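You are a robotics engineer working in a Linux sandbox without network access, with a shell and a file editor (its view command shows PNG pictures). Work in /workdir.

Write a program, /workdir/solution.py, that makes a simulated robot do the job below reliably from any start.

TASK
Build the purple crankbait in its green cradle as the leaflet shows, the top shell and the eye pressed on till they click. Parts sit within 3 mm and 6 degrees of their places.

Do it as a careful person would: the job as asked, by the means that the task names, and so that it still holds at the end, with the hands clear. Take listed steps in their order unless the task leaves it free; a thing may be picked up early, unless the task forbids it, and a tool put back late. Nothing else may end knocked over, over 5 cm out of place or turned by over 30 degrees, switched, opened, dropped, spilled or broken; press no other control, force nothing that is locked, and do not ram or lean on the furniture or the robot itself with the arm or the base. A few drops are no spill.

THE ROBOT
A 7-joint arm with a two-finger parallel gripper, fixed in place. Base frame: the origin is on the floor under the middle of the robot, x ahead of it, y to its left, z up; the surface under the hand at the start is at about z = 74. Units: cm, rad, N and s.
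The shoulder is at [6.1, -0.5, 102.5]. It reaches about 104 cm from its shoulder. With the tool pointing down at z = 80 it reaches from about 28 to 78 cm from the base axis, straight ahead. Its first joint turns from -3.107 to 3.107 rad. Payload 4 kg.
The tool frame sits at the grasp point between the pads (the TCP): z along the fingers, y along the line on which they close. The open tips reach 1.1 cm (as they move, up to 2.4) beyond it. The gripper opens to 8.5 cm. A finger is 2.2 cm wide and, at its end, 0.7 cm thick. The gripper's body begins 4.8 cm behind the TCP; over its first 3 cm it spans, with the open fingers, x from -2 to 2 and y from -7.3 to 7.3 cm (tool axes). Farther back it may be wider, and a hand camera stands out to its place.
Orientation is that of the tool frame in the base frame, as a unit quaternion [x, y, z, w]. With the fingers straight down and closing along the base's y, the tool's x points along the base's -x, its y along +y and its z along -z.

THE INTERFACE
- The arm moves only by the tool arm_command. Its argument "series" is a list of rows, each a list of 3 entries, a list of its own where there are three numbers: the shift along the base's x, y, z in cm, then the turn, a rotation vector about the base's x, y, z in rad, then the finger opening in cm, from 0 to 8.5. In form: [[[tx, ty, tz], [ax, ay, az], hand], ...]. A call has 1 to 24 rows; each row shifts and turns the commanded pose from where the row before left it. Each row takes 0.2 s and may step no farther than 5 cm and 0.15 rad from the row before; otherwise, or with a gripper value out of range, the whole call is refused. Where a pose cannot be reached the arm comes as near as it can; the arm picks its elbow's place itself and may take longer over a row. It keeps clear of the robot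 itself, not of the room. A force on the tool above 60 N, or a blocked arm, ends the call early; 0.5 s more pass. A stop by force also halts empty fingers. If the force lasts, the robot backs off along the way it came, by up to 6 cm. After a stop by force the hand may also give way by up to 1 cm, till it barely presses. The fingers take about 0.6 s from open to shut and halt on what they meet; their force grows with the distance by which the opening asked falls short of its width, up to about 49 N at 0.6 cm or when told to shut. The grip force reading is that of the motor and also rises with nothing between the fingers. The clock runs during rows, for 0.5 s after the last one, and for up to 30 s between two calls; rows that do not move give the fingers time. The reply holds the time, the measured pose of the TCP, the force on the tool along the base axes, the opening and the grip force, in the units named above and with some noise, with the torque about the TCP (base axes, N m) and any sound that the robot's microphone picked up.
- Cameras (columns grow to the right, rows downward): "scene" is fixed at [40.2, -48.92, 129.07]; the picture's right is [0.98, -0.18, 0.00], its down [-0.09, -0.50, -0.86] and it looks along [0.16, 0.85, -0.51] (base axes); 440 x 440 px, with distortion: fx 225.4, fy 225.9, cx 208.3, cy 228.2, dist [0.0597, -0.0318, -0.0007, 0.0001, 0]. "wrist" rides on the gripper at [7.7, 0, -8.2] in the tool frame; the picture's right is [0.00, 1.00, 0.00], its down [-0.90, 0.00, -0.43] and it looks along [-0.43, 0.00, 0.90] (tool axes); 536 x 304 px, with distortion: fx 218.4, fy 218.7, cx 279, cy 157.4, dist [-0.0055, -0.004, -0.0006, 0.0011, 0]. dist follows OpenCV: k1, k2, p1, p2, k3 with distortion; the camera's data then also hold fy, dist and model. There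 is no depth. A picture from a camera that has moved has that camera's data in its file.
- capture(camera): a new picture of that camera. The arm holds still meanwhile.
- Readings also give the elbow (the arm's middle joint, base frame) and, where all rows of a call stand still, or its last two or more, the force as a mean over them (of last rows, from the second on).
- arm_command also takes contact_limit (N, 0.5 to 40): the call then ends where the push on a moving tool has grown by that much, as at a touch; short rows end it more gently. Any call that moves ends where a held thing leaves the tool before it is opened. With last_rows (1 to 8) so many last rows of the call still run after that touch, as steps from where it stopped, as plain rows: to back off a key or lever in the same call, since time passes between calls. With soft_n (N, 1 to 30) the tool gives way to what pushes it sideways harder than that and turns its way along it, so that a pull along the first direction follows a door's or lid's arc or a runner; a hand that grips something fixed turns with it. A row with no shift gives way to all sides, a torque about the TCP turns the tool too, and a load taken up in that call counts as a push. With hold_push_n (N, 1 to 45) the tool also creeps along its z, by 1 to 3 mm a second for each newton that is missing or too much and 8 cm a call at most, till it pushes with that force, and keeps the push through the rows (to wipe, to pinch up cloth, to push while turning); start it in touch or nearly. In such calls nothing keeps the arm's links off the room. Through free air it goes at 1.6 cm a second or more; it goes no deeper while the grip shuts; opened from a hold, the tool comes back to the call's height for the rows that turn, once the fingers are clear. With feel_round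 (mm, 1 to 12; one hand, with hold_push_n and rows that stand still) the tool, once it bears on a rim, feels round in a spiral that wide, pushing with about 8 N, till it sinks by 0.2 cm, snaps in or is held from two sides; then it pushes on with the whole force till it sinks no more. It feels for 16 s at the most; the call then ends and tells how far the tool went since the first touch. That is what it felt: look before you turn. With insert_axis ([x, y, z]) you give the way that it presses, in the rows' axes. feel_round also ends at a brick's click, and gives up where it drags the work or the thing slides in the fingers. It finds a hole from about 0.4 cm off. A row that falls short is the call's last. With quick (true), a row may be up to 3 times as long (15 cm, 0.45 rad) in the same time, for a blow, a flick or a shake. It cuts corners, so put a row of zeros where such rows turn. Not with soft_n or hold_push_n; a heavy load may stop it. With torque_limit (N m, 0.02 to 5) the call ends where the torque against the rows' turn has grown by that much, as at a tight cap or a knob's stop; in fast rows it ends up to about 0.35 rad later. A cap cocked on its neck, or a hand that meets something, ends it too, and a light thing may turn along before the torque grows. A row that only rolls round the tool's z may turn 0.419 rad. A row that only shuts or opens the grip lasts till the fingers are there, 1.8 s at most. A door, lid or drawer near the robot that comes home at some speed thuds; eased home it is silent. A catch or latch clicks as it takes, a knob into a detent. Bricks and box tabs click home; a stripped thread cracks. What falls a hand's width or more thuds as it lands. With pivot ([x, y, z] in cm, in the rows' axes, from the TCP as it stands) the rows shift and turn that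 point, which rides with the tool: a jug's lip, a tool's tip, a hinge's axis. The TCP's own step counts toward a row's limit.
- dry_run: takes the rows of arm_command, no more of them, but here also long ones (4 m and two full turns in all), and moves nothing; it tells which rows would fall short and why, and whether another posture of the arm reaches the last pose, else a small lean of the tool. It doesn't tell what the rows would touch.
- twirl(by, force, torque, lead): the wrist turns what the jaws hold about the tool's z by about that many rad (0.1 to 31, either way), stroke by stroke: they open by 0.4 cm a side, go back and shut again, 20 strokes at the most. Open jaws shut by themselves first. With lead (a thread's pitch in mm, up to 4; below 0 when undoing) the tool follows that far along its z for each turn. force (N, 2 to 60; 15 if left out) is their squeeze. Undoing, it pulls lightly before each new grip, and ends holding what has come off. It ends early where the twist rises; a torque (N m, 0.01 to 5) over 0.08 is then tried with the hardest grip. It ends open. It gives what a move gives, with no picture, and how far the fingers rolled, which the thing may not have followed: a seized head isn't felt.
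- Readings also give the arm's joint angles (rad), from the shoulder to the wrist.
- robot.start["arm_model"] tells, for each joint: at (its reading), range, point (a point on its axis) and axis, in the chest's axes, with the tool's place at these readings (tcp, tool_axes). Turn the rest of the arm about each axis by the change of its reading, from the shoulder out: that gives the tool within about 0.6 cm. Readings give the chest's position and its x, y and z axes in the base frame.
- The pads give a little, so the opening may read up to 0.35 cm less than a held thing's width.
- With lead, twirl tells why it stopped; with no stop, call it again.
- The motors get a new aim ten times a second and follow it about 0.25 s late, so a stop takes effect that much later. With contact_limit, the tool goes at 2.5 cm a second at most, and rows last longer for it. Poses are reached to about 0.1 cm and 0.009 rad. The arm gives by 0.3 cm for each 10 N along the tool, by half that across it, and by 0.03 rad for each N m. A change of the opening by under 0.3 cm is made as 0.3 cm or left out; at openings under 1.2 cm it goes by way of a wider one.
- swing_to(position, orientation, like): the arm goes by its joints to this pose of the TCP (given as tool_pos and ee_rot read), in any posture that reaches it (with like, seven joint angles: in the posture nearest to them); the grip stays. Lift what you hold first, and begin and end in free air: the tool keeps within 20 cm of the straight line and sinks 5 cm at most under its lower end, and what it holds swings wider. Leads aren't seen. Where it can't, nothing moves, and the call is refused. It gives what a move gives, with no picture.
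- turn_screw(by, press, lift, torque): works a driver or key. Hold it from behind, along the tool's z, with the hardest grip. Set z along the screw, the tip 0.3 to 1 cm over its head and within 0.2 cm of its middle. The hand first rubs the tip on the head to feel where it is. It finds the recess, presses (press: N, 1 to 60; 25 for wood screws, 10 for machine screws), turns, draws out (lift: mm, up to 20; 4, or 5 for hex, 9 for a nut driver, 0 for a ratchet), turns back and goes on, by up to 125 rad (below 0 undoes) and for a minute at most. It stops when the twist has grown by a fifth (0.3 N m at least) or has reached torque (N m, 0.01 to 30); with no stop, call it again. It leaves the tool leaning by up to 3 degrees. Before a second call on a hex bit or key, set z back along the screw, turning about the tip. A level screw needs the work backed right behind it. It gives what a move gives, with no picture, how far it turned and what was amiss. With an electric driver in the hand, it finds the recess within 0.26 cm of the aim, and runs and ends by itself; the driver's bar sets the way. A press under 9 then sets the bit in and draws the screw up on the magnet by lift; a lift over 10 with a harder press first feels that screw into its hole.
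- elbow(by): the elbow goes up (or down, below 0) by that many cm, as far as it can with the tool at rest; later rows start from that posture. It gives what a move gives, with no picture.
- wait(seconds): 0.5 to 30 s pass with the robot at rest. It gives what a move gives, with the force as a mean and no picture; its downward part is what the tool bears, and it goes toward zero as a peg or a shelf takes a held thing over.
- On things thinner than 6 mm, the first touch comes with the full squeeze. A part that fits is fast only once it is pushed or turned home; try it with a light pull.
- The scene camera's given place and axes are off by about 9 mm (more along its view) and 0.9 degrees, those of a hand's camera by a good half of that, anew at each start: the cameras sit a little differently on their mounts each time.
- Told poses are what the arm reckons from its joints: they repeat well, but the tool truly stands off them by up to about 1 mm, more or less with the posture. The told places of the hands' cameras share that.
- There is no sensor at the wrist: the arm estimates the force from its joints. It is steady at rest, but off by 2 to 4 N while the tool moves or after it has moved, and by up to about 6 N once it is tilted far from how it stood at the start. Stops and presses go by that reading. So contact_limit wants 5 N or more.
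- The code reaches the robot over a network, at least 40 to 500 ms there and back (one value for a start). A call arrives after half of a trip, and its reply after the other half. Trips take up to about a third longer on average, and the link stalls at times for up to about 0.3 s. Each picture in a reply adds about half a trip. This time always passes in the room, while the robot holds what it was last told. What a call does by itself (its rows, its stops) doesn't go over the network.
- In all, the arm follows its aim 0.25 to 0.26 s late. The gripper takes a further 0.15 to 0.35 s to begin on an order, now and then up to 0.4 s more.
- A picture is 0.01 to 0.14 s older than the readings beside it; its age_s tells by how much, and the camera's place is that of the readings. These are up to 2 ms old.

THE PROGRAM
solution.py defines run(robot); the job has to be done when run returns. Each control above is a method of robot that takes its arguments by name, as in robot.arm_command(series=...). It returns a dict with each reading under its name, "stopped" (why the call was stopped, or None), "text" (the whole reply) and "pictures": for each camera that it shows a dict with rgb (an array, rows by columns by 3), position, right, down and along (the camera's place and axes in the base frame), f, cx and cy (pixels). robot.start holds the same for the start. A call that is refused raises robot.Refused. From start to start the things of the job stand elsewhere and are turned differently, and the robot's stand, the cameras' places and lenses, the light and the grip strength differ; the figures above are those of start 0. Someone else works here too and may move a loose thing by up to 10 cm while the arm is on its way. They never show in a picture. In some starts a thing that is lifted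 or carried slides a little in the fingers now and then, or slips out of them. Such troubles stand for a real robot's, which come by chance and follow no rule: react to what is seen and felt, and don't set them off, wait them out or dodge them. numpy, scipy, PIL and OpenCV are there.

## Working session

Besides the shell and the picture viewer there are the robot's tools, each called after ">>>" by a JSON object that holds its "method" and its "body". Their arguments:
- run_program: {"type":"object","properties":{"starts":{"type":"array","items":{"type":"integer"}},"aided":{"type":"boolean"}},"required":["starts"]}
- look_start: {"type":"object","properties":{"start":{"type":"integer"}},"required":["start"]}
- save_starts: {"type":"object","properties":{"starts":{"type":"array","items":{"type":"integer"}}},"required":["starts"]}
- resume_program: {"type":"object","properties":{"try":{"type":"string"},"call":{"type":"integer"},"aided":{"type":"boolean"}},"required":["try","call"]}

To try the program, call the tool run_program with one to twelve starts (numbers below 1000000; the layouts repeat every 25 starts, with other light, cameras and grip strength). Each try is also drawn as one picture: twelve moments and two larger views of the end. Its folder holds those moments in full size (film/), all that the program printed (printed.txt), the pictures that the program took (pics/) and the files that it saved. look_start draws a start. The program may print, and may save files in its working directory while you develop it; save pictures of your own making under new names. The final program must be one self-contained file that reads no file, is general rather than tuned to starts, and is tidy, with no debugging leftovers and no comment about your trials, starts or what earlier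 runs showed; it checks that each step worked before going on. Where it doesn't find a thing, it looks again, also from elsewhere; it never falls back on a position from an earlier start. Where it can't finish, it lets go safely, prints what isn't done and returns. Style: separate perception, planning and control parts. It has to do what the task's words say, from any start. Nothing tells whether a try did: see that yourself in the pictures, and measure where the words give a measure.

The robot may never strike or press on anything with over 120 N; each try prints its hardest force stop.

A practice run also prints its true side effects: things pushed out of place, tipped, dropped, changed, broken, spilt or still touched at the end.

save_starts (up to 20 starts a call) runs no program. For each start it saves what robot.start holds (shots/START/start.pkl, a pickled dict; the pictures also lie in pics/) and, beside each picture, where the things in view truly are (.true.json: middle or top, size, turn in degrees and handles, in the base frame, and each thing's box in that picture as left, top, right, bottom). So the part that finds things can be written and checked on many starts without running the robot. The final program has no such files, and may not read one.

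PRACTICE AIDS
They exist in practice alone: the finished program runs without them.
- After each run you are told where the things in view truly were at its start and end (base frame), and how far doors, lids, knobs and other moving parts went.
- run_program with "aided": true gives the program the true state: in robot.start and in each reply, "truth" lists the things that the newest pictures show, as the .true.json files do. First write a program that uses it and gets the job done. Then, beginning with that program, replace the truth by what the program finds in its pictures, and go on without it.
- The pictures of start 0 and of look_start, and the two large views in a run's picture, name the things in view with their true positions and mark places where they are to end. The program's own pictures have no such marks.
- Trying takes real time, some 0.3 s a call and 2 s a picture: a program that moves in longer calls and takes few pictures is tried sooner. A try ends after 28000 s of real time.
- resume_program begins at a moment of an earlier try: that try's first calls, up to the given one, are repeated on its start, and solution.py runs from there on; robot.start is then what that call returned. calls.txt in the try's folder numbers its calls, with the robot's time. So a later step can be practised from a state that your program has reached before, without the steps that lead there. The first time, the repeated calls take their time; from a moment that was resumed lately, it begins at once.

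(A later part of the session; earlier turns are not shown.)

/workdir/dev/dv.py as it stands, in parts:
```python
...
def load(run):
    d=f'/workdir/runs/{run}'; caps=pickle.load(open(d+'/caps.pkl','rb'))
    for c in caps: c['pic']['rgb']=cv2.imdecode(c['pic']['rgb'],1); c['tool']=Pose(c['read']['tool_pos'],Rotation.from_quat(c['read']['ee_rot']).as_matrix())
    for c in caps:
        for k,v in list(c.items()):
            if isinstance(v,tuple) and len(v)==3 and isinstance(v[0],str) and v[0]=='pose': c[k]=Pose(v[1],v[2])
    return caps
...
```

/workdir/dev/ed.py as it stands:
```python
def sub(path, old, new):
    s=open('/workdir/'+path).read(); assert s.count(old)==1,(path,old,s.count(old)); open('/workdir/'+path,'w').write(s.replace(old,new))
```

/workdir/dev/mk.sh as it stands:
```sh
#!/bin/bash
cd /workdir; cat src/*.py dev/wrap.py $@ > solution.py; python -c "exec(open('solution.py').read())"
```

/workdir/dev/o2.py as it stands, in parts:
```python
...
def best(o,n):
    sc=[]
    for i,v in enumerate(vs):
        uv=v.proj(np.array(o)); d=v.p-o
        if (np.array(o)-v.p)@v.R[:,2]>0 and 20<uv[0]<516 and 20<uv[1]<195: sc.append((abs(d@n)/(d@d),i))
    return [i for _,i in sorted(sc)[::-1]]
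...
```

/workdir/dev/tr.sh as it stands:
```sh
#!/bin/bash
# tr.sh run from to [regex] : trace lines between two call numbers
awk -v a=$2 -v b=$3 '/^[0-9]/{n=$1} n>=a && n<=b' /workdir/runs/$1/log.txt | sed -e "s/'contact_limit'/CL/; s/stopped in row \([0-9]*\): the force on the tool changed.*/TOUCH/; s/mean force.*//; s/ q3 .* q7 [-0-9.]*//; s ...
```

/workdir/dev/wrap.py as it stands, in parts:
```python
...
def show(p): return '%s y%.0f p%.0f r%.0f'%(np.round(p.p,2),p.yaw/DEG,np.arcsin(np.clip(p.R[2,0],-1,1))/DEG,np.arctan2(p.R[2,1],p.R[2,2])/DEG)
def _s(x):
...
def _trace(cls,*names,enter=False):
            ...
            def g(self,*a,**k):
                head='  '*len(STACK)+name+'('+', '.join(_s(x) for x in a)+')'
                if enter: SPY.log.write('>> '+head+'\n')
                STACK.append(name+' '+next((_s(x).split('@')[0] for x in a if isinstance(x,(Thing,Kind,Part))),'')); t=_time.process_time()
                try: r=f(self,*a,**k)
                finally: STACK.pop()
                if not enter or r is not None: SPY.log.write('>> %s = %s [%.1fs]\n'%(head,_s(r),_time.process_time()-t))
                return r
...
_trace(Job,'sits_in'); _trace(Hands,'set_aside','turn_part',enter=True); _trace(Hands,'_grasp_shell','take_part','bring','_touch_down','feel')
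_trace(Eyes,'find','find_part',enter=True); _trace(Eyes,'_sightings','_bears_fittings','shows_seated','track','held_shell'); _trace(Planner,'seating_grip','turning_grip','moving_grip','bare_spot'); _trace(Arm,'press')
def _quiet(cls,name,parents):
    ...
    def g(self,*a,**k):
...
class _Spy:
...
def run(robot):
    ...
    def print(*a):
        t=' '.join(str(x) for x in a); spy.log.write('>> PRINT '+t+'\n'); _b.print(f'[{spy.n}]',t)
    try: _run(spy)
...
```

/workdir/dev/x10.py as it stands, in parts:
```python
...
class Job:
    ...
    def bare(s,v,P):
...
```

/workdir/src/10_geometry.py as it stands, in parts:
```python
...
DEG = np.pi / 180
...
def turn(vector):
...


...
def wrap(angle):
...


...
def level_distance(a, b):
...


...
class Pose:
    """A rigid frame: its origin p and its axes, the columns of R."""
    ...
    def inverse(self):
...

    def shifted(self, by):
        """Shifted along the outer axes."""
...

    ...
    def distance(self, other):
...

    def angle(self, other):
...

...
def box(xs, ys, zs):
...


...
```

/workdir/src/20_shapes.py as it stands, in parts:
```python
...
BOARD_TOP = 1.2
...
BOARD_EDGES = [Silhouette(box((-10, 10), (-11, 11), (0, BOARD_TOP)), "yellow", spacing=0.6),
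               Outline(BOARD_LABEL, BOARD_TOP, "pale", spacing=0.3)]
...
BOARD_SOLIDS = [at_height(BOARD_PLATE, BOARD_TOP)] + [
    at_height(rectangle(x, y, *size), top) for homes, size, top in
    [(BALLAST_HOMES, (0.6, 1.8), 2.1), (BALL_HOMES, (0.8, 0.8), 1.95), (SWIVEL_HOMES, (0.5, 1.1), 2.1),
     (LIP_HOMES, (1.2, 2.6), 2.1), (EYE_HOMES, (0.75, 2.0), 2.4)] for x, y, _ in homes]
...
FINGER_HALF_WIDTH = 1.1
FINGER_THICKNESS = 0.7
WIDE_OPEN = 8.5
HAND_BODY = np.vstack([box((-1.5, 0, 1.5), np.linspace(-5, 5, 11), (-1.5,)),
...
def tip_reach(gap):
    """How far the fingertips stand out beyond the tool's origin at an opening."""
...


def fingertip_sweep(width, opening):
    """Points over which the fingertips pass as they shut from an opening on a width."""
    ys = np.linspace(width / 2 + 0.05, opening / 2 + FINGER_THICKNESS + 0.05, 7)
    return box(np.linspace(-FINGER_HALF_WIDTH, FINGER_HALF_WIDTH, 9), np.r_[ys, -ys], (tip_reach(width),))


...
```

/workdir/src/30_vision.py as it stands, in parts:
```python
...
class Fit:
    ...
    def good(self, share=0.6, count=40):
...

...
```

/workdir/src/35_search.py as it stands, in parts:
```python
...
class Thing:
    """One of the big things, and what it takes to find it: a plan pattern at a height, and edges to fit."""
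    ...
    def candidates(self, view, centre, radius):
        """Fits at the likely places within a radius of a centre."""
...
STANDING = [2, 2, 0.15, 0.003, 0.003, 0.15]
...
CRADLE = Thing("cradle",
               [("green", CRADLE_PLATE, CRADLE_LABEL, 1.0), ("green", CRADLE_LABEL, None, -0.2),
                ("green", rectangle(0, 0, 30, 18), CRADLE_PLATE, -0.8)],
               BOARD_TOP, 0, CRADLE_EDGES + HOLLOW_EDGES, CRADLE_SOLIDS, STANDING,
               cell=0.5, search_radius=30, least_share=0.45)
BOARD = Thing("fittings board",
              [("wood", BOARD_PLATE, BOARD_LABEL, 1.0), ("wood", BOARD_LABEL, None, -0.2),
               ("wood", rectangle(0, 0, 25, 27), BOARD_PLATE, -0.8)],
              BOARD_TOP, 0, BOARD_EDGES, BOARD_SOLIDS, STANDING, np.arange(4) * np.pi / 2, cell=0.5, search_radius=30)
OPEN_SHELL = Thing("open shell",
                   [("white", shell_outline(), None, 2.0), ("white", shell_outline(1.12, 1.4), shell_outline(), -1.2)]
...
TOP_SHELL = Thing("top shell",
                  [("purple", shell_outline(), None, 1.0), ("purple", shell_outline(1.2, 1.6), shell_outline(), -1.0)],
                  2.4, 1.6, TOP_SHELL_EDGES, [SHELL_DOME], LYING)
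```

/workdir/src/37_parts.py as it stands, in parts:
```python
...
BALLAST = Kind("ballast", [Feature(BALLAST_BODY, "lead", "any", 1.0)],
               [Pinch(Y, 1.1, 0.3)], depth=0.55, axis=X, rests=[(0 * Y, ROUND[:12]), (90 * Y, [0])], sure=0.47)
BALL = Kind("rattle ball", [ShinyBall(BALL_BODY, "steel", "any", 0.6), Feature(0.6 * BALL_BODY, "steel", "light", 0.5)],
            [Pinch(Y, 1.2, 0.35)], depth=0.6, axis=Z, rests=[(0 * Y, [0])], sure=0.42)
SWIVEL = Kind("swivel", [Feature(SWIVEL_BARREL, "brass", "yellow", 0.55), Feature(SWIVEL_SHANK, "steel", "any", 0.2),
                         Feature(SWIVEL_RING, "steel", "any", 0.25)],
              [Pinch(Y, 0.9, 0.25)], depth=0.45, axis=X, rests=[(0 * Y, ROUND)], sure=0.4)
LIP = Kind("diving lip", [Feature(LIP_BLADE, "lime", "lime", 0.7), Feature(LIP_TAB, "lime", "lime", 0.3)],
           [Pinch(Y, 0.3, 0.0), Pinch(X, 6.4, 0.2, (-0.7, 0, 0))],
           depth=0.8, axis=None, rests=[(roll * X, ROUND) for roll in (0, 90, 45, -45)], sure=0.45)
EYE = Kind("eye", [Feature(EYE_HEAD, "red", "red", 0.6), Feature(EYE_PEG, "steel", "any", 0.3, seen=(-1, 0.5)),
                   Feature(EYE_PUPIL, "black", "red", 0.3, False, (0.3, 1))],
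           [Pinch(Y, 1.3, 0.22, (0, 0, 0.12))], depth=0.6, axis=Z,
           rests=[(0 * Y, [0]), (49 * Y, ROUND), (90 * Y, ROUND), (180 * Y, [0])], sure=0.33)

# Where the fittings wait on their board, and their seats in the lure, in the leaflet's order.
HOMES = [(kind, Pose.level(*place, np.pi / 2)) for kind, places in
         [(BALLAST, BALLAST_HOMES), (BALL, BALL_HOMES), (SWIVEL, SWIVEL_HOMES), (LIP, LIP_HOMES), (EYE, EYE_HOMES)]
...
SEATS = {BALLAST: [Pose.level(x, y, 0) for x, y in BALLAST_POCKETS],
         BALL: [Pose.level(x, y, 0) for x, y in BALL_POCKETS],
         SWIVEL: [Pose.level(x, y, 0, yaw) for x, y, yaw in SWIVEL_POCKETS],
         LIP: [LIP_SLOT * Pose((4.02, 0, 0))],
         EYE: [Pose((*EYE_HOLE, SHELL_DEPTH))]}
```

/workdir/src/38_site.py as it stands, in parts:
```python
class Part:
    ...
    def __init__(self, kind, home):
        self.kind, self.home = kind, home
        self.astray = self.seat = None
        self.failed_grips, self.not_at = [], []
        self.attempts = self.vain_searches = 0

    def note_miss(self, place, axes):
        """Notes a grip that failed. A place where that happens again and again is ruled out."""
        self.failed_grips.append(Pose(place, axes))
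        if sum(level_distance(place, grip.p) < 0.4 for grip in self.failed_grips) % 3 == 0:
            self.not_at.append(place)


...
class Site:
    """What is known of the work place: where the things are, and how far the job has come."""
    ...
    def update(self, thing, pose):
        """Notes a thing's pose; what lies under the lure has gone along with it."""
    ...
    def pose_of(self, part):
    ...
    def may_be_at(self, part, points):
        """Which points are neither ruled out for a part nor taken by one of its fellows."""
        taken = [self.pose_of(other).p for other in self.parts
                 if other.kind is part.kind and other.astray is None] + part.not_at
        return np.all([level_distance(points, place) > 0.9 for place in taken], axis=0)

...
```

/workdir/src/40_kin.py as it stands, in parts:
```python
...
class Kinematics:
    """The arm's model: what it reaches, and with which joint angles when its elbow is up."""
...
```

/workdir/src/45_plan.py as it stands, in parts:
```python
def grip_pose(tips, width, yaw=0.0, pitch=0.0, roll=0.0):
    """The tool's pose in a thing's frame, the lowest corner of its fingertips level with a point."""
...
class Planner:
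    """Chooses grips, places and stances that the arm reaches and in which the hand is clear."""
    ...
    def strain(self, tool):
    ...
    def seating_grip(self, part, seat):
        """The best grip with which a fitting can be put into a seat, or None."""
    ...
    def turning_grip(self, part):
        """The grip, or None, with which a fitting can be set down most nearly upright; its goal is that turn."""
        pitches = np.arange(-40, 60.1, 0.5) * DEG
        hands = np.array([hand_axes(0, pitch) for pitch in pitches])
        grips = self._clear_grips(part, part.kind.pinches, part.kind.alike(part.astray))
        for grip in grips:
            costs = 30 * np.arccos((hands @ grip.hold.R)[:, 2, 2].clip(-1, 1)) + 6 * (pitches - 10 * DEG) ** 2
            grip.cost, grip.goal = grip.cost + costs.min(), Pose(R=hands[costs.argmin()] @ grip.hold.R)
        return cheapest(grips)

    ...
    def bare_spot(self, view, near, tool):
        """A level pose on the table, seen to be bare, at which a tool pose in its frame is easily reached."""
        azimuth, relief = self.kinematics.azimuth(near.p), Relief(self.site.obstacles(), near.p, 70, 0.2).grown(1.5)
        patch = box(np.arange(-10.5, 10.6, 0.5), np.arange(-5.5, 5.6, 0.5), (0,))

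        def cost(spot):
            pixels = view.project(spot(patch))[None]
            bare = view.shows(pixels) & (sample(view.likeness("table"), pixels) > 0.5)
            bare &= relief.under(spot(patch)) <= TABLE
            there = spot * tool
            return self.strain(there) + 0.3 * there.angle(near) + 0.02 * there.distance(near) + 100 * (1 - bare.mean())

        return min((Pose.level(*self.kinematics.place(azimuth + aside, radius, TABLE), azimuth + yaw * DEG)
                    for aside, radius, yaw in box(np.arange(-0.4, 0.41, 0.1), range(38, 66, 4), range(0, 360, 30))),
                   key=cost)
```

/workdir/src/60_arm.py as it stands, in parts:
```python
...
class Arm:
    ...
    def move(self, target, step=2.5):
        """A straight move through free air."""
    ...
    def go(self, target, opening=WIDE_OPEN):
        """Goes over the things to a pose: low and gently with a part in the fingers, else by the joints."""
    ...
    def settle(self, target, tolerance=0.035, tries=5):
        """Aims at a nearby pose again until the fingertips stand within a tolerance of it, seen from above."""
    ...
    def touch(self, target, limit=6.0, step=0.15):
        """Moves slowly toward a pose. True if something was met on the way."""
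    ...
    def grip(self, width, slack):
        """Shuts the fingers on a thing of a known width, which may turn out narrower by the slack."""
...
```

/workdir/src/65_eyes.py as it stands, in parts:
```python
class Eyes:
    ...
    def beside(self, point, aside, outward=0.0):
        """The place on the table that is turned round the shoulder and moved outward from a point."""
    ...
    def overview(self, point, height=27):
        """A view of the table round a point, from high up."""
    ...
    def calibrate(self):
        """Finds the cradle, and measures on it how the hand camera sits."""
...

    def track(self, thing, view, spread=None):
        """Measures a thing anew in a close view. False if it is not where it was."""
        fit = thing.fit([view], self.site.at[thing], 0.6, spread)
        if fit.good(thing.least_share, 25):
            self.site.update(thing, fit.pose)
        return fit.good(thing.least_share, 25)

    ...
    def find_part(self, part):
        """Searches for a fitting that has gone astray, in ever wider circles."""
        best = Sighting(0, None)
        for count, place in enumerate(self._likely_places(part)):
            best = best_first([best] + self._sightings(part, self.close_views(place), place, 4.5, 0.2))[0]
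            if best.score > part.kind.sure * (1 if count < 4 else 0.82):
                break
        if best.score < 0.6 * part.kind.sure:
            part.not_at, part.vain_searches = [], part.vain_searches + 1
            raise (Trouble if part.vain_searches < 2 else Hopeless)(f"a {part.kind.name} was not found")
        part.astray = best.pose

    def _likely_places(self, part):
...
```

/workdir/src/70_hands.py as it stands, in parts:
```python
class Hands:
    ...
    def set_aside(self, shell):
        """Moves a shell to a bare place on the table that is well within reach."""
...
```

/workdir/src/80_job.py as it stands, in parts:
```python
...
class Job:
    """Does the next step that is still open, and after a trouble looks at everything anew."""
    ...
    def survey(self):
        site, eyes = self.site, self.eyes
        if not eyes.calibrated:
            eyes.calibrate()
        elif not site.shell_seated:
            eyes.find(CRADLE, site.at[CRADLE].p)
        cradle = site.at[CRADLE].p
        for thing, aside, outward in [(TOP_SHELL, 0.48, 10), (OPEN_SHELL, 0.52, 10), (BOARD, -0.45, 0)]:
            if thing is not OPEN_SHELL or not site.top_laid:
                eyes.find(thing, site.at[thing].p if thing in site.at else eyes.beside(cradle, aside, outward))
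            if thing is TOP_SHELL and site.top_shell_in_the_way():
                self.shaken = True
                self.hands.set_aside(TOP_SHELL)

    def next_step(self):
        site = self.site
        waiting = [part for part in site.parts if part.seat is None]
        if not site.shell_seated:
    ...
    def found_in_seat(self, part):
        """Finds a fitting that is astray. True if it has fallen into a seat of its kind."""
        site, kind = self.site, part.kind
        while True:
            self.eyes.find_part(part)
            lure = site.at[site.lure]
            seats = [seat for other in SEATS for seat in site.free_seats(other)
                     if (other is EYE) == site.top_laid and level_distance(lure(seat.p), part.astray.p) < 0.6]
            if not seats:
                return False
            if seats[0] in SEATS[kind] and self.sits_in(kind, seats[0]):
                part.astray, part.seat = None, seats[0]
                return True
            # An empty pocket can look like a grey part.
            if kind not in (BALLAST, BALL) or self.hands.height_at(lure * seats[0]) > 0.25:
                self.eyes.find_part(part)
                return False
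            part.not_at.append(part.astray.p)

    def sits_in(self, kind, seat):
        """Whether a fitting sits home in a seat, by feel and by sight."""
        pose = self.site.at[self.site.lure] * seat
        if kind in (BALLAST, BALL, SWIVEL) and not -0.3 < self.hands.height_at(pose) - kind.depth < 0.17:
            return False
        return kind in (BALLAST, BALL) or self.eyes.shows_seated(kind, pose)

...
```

View /tmp/v/a.png

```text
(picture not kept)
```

```bash
cd /workdir && cat > dev/where.py <<'E'
# where.py run name from : changes of truth of a named thing
import pickle,sys,numpy as np
caps=pickle.load(open(f'/workdir/runs/{sys.argv[1]}/caps.pkl','rb')); seen=[]
for c in caps:
    for t in c['truth'] or []:
        if sys.argv[2] in t['name'] and not any(np.linalg.norm(np.subtract(t['centre'],s))<.5 for s in seen):
            seen.append(t['centre'])
            if c['n']>=int(sys.argv[3]): print(c['n'],t['centre'],t['yaw'],t['tilt'],c['tag'][-40:])
E
python dev/where.py 027_start22 swivel 630; python dev/where.py 027_start22 "top lure" 630; dev/tr.sh 027_start22 1700 1800 "PRINT|fit top|_grasp|TOUCH|g: [34]" 170 | tail -14; python dev/where.py 027_start21 eye 730;  dev/tr.sh 027_start21 737 1040 "0.20. = S.0.[3-9]|PRINT|turning_grip" 330 | sed 's/_sightings([^=]*=/sight/; s/_grip([^=]*=//' | cut -c1-110
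```

```text
642 [44.6, 14.3, 74.4] -178.0 15 survey/find top shell
1676 [55.4, 3.1, 80.5] -22.0 17 seat_fitting swivel/bring open shell
1690 [54.5, 3.6, 77.4] -24.0 17 wivel/sits_in swivel/shows_seated swivel
631 [47.8, 27.0, 77.4] 164.0 0 lay_top_shell/_grasp_shell top shell
642 [55.5, 11.8, 76.2] 51.0 19 survey/find top shell
654 [55.7, 11.8, 77.6] 51.0 19 t_aside top shell/_grasp_shell top shell
658 [42.2, 11.4, 78.5] 71.0 0 survey/set_aside top shell
666 [42.3, 11.4, 75.2] 72.0 10 survey/find open shell
1676 [36.5, 13.7, 74.7] 67.0 180 seat_fitting swivel/bring open shell
1707 {CL: 6.0, d: [-0.01, 0.0, -3.11], g: 0.0} p[53.72, 3.94, 80.09] F[-0.5, 0.3, 2.9] gap 0.0/31.0 TOUCH
1741 {CL: 6.0, d: [0.01, -0.0, -1.52], g: 0.52} p[54.26, 3.82, 80.26] F[0.1, 0.0, 3.1] gap 0.84/31.5 TOUCH
1746 {CL: 6.0, d: [0.0, 0.01, -1.49], g: 0.52} p[54.06, 3.87, 80.25] F[0.4, -0.3, 2.6] gap 0.84/31.9 TOUCH
1753 {CL: 6.0, d: [0.01, 0.01, -1.49], g: 0.52} p[54.32, 3.66, 80.26] F[-0.4, 0.1, 3.1] gap 0.84/32.0 TOUCH
1757 {CL: 6.0, d: [0.0, -0.01, -1.5], g: 0.52} p[53.96, 3.89, 80.25] F[0.0, 0.7, 2.4] gap 0.84/31.5 TOUCH
1763 {CL: 6.0, d: [-0.01, -0.01, -1.51], g: 0.52} p[54.42, 3.7, 80.3] F[0.0, -1.3, 2.4] gap 0.84/31.0 TOUCH
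1769 {CL: 6.0, d: [-0.0, -0.0, -1.48], g: 0.52} p[53.84, 3.9, 80.23] F[-0.8, -0.4, 3.3] gap 0.84/31.0 TOUCH
1772 {CL: 6.0, d: [0.0, 0.0, -1.49], g: 0.52} p[54.5, 3.54, 80.36] F[1.1, -0.5, 1.8] gap 0.84/31.5 TOUCH
1775 {CL: 6.0, d: [0.01, 0.0, -1.49], g: 0.52} p[54.2, 3.73, 80.26] F[0.3, 0.5, 1.9] gap 0.84/31.9 TOUCH
1780 {CL: 6.0, d: [0.01, 0.01, -3.1], g: 0.0} p[53.61, 3.94, 79.98] F[0.2, 0.2, 1.6] gap 0.0/32.5 TOUCH
fit top shell Fit(0.00 235 [42.22 11.38 74.15] y72 p1 r-8) d[0. 0. 0. 0. 0. 0.]
PRINT Trouble: the top shell is not where it was
fit top shell Fit(0.00 257 [42.22 11.38 74.15] y72 p1 r-8) d[0. 0. 0. 0. 0. 0.]
742 [50.9, -34.3, 75.7] 33.0 180 survey/find top shell
813 [30.3, -36.4, 74.5] 13.0 180 ting eye/found_in_seat eye/find_part eye
839 [33.0, -48.7, 74.5] 52.0 180 ting eye/found_in_seat eye/find_part eye
866 [34.0, -38.1, 74.5] -179.0 180 ting eye/found_in_seat eye/find_part eye
893 [35.0, -46.2, 74.5] -16.0 180 ting eye/found_in_seat eye/find_part eye
917 [26.9, -37.2, 74.5] -82.0 180 ting eye/found_in_seat eye/find_part eye
970 [29.9, -44.9, 74.6] -22.0 90 ting eye/found_in_seat eye/find_part eye
994 [28.8, -35.5, 74.5] -49.0 0 ting eye/found_in_seat eye/find_part eye
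1012 [58.4, -0.2, 81.7] 76.0 0 seat_fitting eye/bring top shell
1021 [58.7, 0.6, 78.7] 76.0 0 fitting eye/sits_in eye/shows_seated eye
PRINT Trouble: the part slipped out of the fingers
sight S(0.65 [ 50.88 -34.2 75.6 ] y-179 p-0 r180) S(0.61 [ 50.88 -34.21 75.68] y-179 p-1 r180) S(0.47 [ 50.87 
turning Grip(c52.2 d0 [-0.62 0.35 -2.13] y151 p40 r0 w1.30 s2.60 hold [-0.71 0. -2.13] y180 p40 r0) [1.3s]
sight S(0.48 [ 34.51 -47.03 74.5 ] y-180 p-0 r180) S(0.44 [ 34.51 -47.03 74.47] y-179 p-2 r179) S(0.35 [ 34.58
turning Grip(c52.2 d0 [ 0.36 -0.61 -2.13] y-60 p40 r-0 w1.30 s2.60 hold [ 0.71 -0. -2.13] y-0 p40 r0) [1.7s]
sight S(0.71 [ 30.27 -36.32 74.5 ] y180 p-0 r180) S(0.65 [ 30.26 -36.31 74.49] y178 p0 r174) S(0.50 [ 30.25 -3
turning Grip(c52.1 d0 [-0.36 -0.61 -2.13] y-120 p40 r-0 w1.30 s2.60 hold [-0.71 0. -2.13] y-180 p40 r0) [1.6s]
sight S(0.49 [ 33.01 -48.66 74.5 ] y179 p-0 r180) S(0.44 [ 33.01 -48.66 74.51] y-179 p-2 r179) S(0.36 [ 33.05 
turning Grip(c52.2 d0 [ 0.35 -0.62 -2.13] y-61 p40 r-0 w1.30 s2.60 hold [ 0.71 -0. -2.13] y-0 p40 r0) [1.7s]
sight S(0.70 [ 34. -38.01 74.5 ] y-178 p-0 r180) S(0.64 [ 34. -38.01 74.51] y-179 p-1 r180) S(0.47 [ 33.96 -38
turning Grip(c52.1 d0 [-0.34 -0.62 -2.13] y-118 p40 r-0 w1.30 s2.60 hold [-0.71 -0. -2.13] y-180 p40 r0) [1.6s
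sight S(0.51 [ 34.98 -46.16 74.5 ] y180 p-0 r180) S(0.46 [ 34.99 -46.16 74.48] y178 p-3 r177) S(0.38 [ 35.05 -
turning Grip(c52.2 d0 [ 0.18 -0.69 -2.13] y-75 p40 r-0 w1.30 s2.60 hold [ 0.71 -0. -2.13] y-0 p40 r0) [1.6s]
sight S(0.50 [ 26.87 -37.1 74.5 ] y179 p-0 r180) S(0.46 [ 26.87 -37.09 74.48] y178 p1 r179) S(0.35 [ 26.85 -37
turning Grip(c52.1 d0 [-0.36 -0.61 -2.13] y-121 p40 r-0 w1.30 s2.60 hold [-0.71 0. -2.13] y-180 p40 r0) [1.6s]
sight S(0.46 [ 36.75 -46.5 74.5 ] y179 p-0 r180) S(0.42 [ 36.75 -46.5 74.49] y177 p-1 r-179) S(0.34 [ 36.86 -4
turning Grip(c52.2 d0 [ 0.34 -0.62 -2.13] y-61 p40 r-0 w1.30 s2.60 hold [ 0.71 -0. -2.13] y-0 p40 r0) [1.7s]
sight S(0.56 [ 29.87 -44.94 74.65] y-112 p-90 r0) S(0.53 [ 29.86 -44.93 74.76] y67 p-87 r-179) S(0.44 [ 29.75 
turning Grip(c7.3 d0 [-1.96 -0. 1.17] y0 p50 r180 w1.30 s2.60 hold [-1.96 -0. 1.17] y0 p50 r180) 
sight S(0.67 [ 28.74 -35.41 74.6 ] y-6 p0 r0) S(0.63 [ 28.74 -35.43 74.65] y-11 p2 r-2) S(0.62 [ 28.75 -35.42 
```

```bash
cd /workdir && cat > dev/x12.py <<'E'

def _build(self):
    self.eyes.calibrate(); c=self.site.at[CRADLE]; arm=self.arm; print(show(c))
    for side,x in ((-1,3.5),(1,0)):
        for yaw,ds in ((0,(1.6,1.4,1.25,1.1,1.0,.9,.8,.7,.5)),(np.pi/2,(1.5,1.3,1.2,1.1,1.0,.9))):
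            out=[]
            for k,d in enumerate(ds):
                tool=min((c*grip_pose(np.array([x,side*(3.4+d),1.2]),0,yaw+a) for a in (0,np.pi)),key=self.planner.strain)
                if k==0: arm.go(tool.shifted(3*Z),0)
                arm.settle(tool.shifted(1.7*Z)); arm.touch(tool.shifted(-.5*Z)); q=c.inverse()(arm.pose(Z*2.4))
                out.append('%.2f:%.2f'%(abs(q[1])-3.4,q[2]-1.2)); arm.move(tool.shifted(1.8*Z))
            print(side,round(yaw),' '.join(out))
Job.build=_build
E
dev/mk.sh dev/x12.py
```

```text
(no output)
```

>>> {"method": "run_program", "body": {"starts": [17], "aided": true}}

```text
start 17: the program ran to its end; ended at 283 s after 176 calls; force stops 0; side effects: none; picture: runs/028_start17/film.png
truly, at the start (base frame, cm): lure cradle middle [27.9, -61.4, 75.2], turned -88.0 degrees; open lure shell middle [58.6, -50.7, 76.4], turned 141.0 degrees; lead ballast middle [14.4, -68.2, 76.7], turned -93.0 degrees; lead ballast middle [9.4, -68.0, 76.7], turned -93.0 degrees; brass swivel middle [4.7, -61.1, 76.5], turned -93.0 degrees; diving lip middle [2.8, -68.9, 77.2], turned -93.0 degrees; top lure shell middle [59.2, -66.4, 76.5], turned -174.0 degrees
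truly, at the end (base frame, cm): lure cradle middle [27.9, -61.4, 75.2], turned -88.0 degrees; open lure shell middle [58.6, -50.7, 76.4], turned 141.0 degrees; rattle ball middle [14.9, -56.0, 76.5], turned -93.0 degrees; rattle ball middle [9.9, -55.8, 76.5], turned -93.0 degrees; lead ballast middle [14.4, -68.2, 76.7], turned -93.0 degrees; lead ballast middle [9.4, -68.0, 76.7], turned -93.0 degrees; brass swivel middle [4.7, -61.1, 76.5], turned -93.0 degrees; diving lip middle [2.8, -68.9, 77.2], turned -93.0 degrees; top lure shell middle [59.2, -66.4, 76.5], turned -174.0 degrees; crankbait leaflet middle [34.0, -86.5, 87.3], turned 180.0 degrees; fittings board middle [8.6, -62.9, 75.2], turned 177.0 degrees; shell board middle [56.4, -60.4, 75.3], turned -173.0 degrees
[15] [ 27.79 -61.32  74.1 ] y-88 p-0 r-0
[65] -1 0 1.56:-0.10 1.41:-0.11 1.24:-0.11 1.22:-0.10 0.96:0.48 0.91:0.51 0.80:0.49 0.71:0.53 0.57:0.53
[97] -1 2 1.48:-0.11 1.30:-0.11 1.21:-0.10 1.06:-0.11 1.00:1.09 0.88:1.09
[146] 1 0 1.63:-0.11 1.42:-0.12 1.27:-0.12 1.26:-0.10 1.00:0.49 0.89:0.50 0.76:0.50 0.70:0.50 0.63:0.53
[175] 1 2 1.44:-0.11 1.34:-0.12 1.23:-0.10 1.11:-0.11 1.00:1.08 0.90:1.08
[176] Not done: the open shell is not in the cradle; one ballast is not in its seat; one ballast is not in its seat; one rattle ball is not in its seat; one rattle ball is not in its seat; one rattle ball is not in its seat; one swivel is not in its seat; one swivel is not in its seat; one swivel is not in its seat; one diving lip is not in its seat; one eye is not in its seat; the top shell is not pressed on; the eye is not pressed in.
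```

```bash
cd /workdir && python - <<'E'
import sys; sys.path.insert(0,'dev')
from ed import sub
sub('src/20_shapes.py','''FINGER_THICKNESS = 0.7
''','''FINGER_PROFILE = [(0, 0.75), (0.55, 1.2), (1.8, 1.6)]  # how thick a finger is, how far behind its tip
''')
sub('src/20_shapes.py','''    ys = np.linspace(width / 2 + 0.05, opening / 2 + FINGER_THICKNESS + 0.05, 7)
    return box(np.linspace(-FINGER_HALF_WIDTH, FINGER_HALF_WIDTH, 9), np.r_[ys, -ys], (tip_reach(width),))
''','''    finger = np.vstack([box(np.linspace(-FINGER_HALF_WIDTH, FINGER_HALF_WIDTH, 9),
                            np.linspace(width / 2 + 0.05, opening / 2 + thickness, 7), (tip_reach(width) - behind,))
                        for behind, thickness in FINGER_PROFILE])
    return np.vstack([finger, finger * [1, -1, 1]])
''')
sub('src/35_search.py','''OPEN_SHELL = Thing("open shell",''','''SHELL_BOARD = Thing("shell board", BOARD.pattern, BOARD_TOP, 0, BOARD_EDGES[:1], BOARD_SOLIDS[:1], STANDING,
                    (0, np.pi / 2), cell=0.5, search_radius=25, least_share=0.5)
OPEN_SHELL = Thing("open shell",''')
sub('src/65_eyes.py','''    def track(self, thing, view, spread=None):''','''    def find_shell_board(self, near):
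        """Notes where the empty board is, against which a fallen part may have rolled."""
        views = [self.overview(self.beside(near, aside, -8)) for aside in (0.1, -0.1)]
        fits = [SHELL_BOARD.fit(views, fit.pose) for view in views
                for fit in SHELL_BOARD.candidates(view, near, SHELL_BOARD.search_radius)]
        fits = [fit for fit in fits if fit.good(SHELL_BOARD.least_share) and fit.pose.distance(self.site.at[BOARD]) > 18]
        if fits:
            self.site.update(SHELL_BOARD, max(fits, key=lambda fit: fit.merit).pose)

    def track(self, thing, view, spread=None):''')
sub('src/80_job.py','''                self.hands.set_aside(TOP_SHELL)

''','''                self.hands.set_aside(TOP_SHELL)
        if SHELL_BOARD in site.at or not site.shell_seated:
            eyes.find_shell_board(site.at.get(SHELL_BOARD, site.at[TOP_SHELL]).p)

''')
sub('src/38_site.py','''        """Notes a grip that failed. A place where that happens again and again is ruled out."""
        self.failed_grips.append(Pose(place, axes))
        if sum(level_distance(place, grip.p) < 0.4 for grip in self.failed_grips) % 3 == 0:
''','''        """Notes a grip that failed. If that happens again where the part is only dimly seen, it is not there."""
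        self.failed_grips.append(Pose(place, axes))
        if self.dimly_seen and sum(level_distance(place, grip.p) < 0.4 for grip in self.failed_grips) > 1:
''')
sub('src/38_site.py','''        self.attempts = self.vain_searches = 0
''','''        self.attempts = self.vain_searches = 0
        self.dimly_seen = False
''')
sub('src/65_eyes.py','''        part.astray = best.pose
''','''        part.astray, part.dimly_seen = best.pose, best.score < 1.1 * part.kind.sure
''')
sub('src/38_site.py','''nor taken by one of its fellows."""
        taken = [self.pose_of(other).p for other in self.parts
                 if other.kind is part.kind and other.astray is None] + part.not_at
        return np.all([level_distance(points, place) > 0.9 for place in taken], axis=0)''','''nor taken by one that looks like it."""
        kinds = GREY_KINDS if part.kind in GREY_KINDS else [part.kind]
        taken = [self.pose_of(other).p for other in self.parts if other.kind in kinds and other.astray is None]
        return np.all([level_distance(points, place) > 0.9 for place in taken + part.not_at], axis=0)''')
sub('src/37_parts.py','''
# Where the fittings wait''','''GREY_KINDS = (BALLAST, BALL)

# Where the fittings wait''')
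sub('src/80_job.py','if kind not in (BALLAST, BALL) or','if kind not in GREY_KINDS or')
sub('src/80_job.py','return kind in (BALLAST, BALL) or','return kind in GREY_KINDS or')
sub('src/45_plan.py','''            costs = 30 * np.arccos((hands @ grip.hold.R)[:, 2, 2].clip(-1, 1)) + 6 * (pitches - 10 * DEG) ** 2
''','''            tips = box((-FINGER_HALF_WIDTH, FINGER_HALF_WIDTH), (0,), (tip_reach(grip.width),))
            fall = (hands[:, 2] @ grip.hold(part.kind.cloud).T).min(1) - (hands[:, 2] @ tips.T).min(1)
            lean = np.arccos((hands[:, 2] @ grip.hold.R[:, 2]).clip(-1, 1))
            costs = 30 * lean + 25 * fall.clip(0) + 6 * (pitches - 10 * DEG) ** 2
''')
sub('src/45_plan.py','''np.arange(-5.5, 5.6, 0.5), (0,))''','''np.arange(-6.5, 6.6, 0.5), (0,))''')
sub('src/45_plan.py','''            return self.strain(there) + 0.3 * there.angle(near) + 0.02 * there.distance(near) + 100 * (1 - bare.mean())''',
'''            return self.strain(there) + 0.3 * there.angle(near) + 0.02 * there.distance(near) + np.sqrt(np.sum(~bare))''')
sub('dev/wrap.py',"_trace(Eyes,'find','find_part',enter=True)","_trace(Eyes,'find','find_part','find_shell_board',enter=True)")
E
cat > dev/t14.py <<'E'
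# planner on stored situations
exec(open('/workdir/dev/dv.py').read()); exec(open('/workdir/dev/wrap.py').read().split('STACK=[]')[0])
import time
K=Kinematics(pickle.load(open('/workdir/shots/16/start.pkl','rb')))
def P(p,y,pi=0,r=0): return Pose(p,turn(Z*y*DEG)@turn(-Y*pi*DEG)@turn(X*r*DEG))
for run,kind,pose in [('027_start20',SWIVEL,P((27.48,-57.3,74.45),161)),('027_start23',BALLAST,P((32.1,-56.4,74.55),-63)),('026_start18',LIP,P((62.13,-4.68,74.15),-104,0,90)),
   ('027_start21',EYE,P((34.5,-47,74.5),0,0,180)),('027_start21',EYE,P((34.5,-47,74.54),0,-49,0)),('027_start21',BALL,P((34.5,-47,74.6),0)),('027_start17',SWIVEL,P((22.74,-64.07,75.63),82)),('022_start6',SWIVEL,P((56.78,35.76,75.65),-160))]:
    c=load(run)[-1]; site=Site(); site.at={t:c[t.name] for t in (CRADLE,BOARD,OPEN_SHELL,TOP_SHELL)}; site.face_z=c['open shell'].p[2]
    part=[p for p in site.parts if p.kind is kind][-1]; site.parts=[part]; pl=Planner(K,site); print(run,kind.name,'home',_s(pl.seating_grip(part,SEATS[kind][0]))[:60]); part.astray=pose
    for f in (lambda p:pl.seating_grip(p,SEATS[kind][0]),pl.turning_grip,pl.moving_grip):
        t=time.time(); g=f(part); print('   ',_s(g).split('hold')[0],g and round(g.goal.tilt/DEG),'%.1fs'%(time.time()-t))
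E
python dev/t14.py
```

```text
027_start20 swivel home Grip(c0.0 d0 [-0.01  0.    2.15] y-0 p0 r180 w0.90 s2.20 hol
    None None 0.1s
    None None 0.1s
    Grip(c6.3 d0 [ 0.58 -0.72  1.96] y69 p0 r180 w3.08 s4.38  0 0.5s
027_start23 ballast home Grip(c0.1 d0 [-0.02  0.    2.1 ] y-0 p1 r180 w1.10 s2.40 hol
    None None 0.1s
    None None 0.1s
    Grip(c3.3 d0 [-0.37  0.57  1.96] y-57 p0 r180 w2.28 s3.58  0 0.6s
026_start18 diving lip home Grip(c0.7 d0 [-0.01 -0.    2.4 ] y180 p-0 r180 w0.30 s1.60 h
    None None 0.0s
    None None 0.1s
    Grip(c7.8 d0 [-0.4   1.55 -0.61] y0 p-64 r90 w6.45 s7.15  90 0.3s
027_start21 eye home Grip(c0.1 d0 [-0.01 -0.    2.3 ] y-0 p0 r180 w1.30 s2.60 hol
    None None 2.3s
    Grip(c63.3 d0 [-1.49 -0.86 -1.65] y30 p-60 r0 w1.30 s2.60  99 3.7s
    Grip(c0.0 d0 [ 0.  0. -2.] y50 p0 r0 w1.30 s2.60  180 1.4s
027_start21 eye home Grip(c0.1 d0 [-0.01 -0.    2.3 ] y-0 p0 r180 w1.30 s2.60 hol
    Grip(c5.5 d0 [-0.92  0.    2.21] y0 p41 r180 w1.30 s2.60  0 0.3s
    Grip(c2.5 d0 [-1.13  0.    1.99] y0 p37 r180 w1.30 s2.60  0 0.4s
    Grip(c0.0 d0 [-1.46  0.08  1.3 ] y-61 p29 r-139 w1.20 s2.50  49 1.5s
027_start21 rattle ball home Grip(c0.1 d0 [-0.01  0.    2.05] y-0 p0 r180 w1.20 s2.50 hol
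    Grip(c0.0 d0 [0.   0.   2.05] y-60 p0 r180 w1.20 s2.50  0 2.1s
    Grip(c0.2 d0 [0.   0.   2.05] y-60 p0 r180 w1.20 s2.50  0 5.3s
    Grip(c0.0 d0 [0. 0. 2.] y-50 p0 r180 w1.18 s2.48  0 1.7s
027_start17 swivel home Grip(c0.7 d0 [-0.01 -0.    2.15] y-0 p0 r-180 w0.90 s2.20 ho
    None None 0.1s
    None None 0.1s
    Grip(c4.3 d0 [ 0.9  -0.05  1.96] y-82 p0 r180 w3.13 s4.43  0 0.3s
022_start6 swivel home Grip(c1.9 d0 [-0.17  0.    2.24] y-0 p4 r-180 w0.90 s2.20 ho
    Grip(c5.2 d0 [-1.05  0.    2.18] y0 p4 r180 w0.90 s2.20  0 0.1s
    Grip(c2.2 d0 [-0.9  -0.    2.15] y180 p0 r180 w0.90 s2.20  0 0.2s
    Grip(c4.1 d0 [0.7  0.14 1.98] y130 p0 r180 w2.77 s4.07  0 0.7s
```

```bash
cd /workdir && python - <<'E'
import sys; sys.path.insert(0,'dev')
from ed import sub
sub('src/45_plan.py','costs = 30 * lean + 25 * fall','costs = 30 * lean + 20 * (lean > 87 * DEG) + 25 * fall')
sub('dev/wrap.py',"_b.print(f'[{spy.n}]',t)","t.startswith('DROP') or _b.print(f'[{spy.n}]',t.replace('Trouble: the part slipped out of the fingers','slip '+_s(JOB.hands.load).split('@')[0]).replace('Trouble: ',''),end='; ')")
E
dev/mk.sh dev/o_drop.py; cp -r src /tmp/src_028
```

```text
(no output)
```

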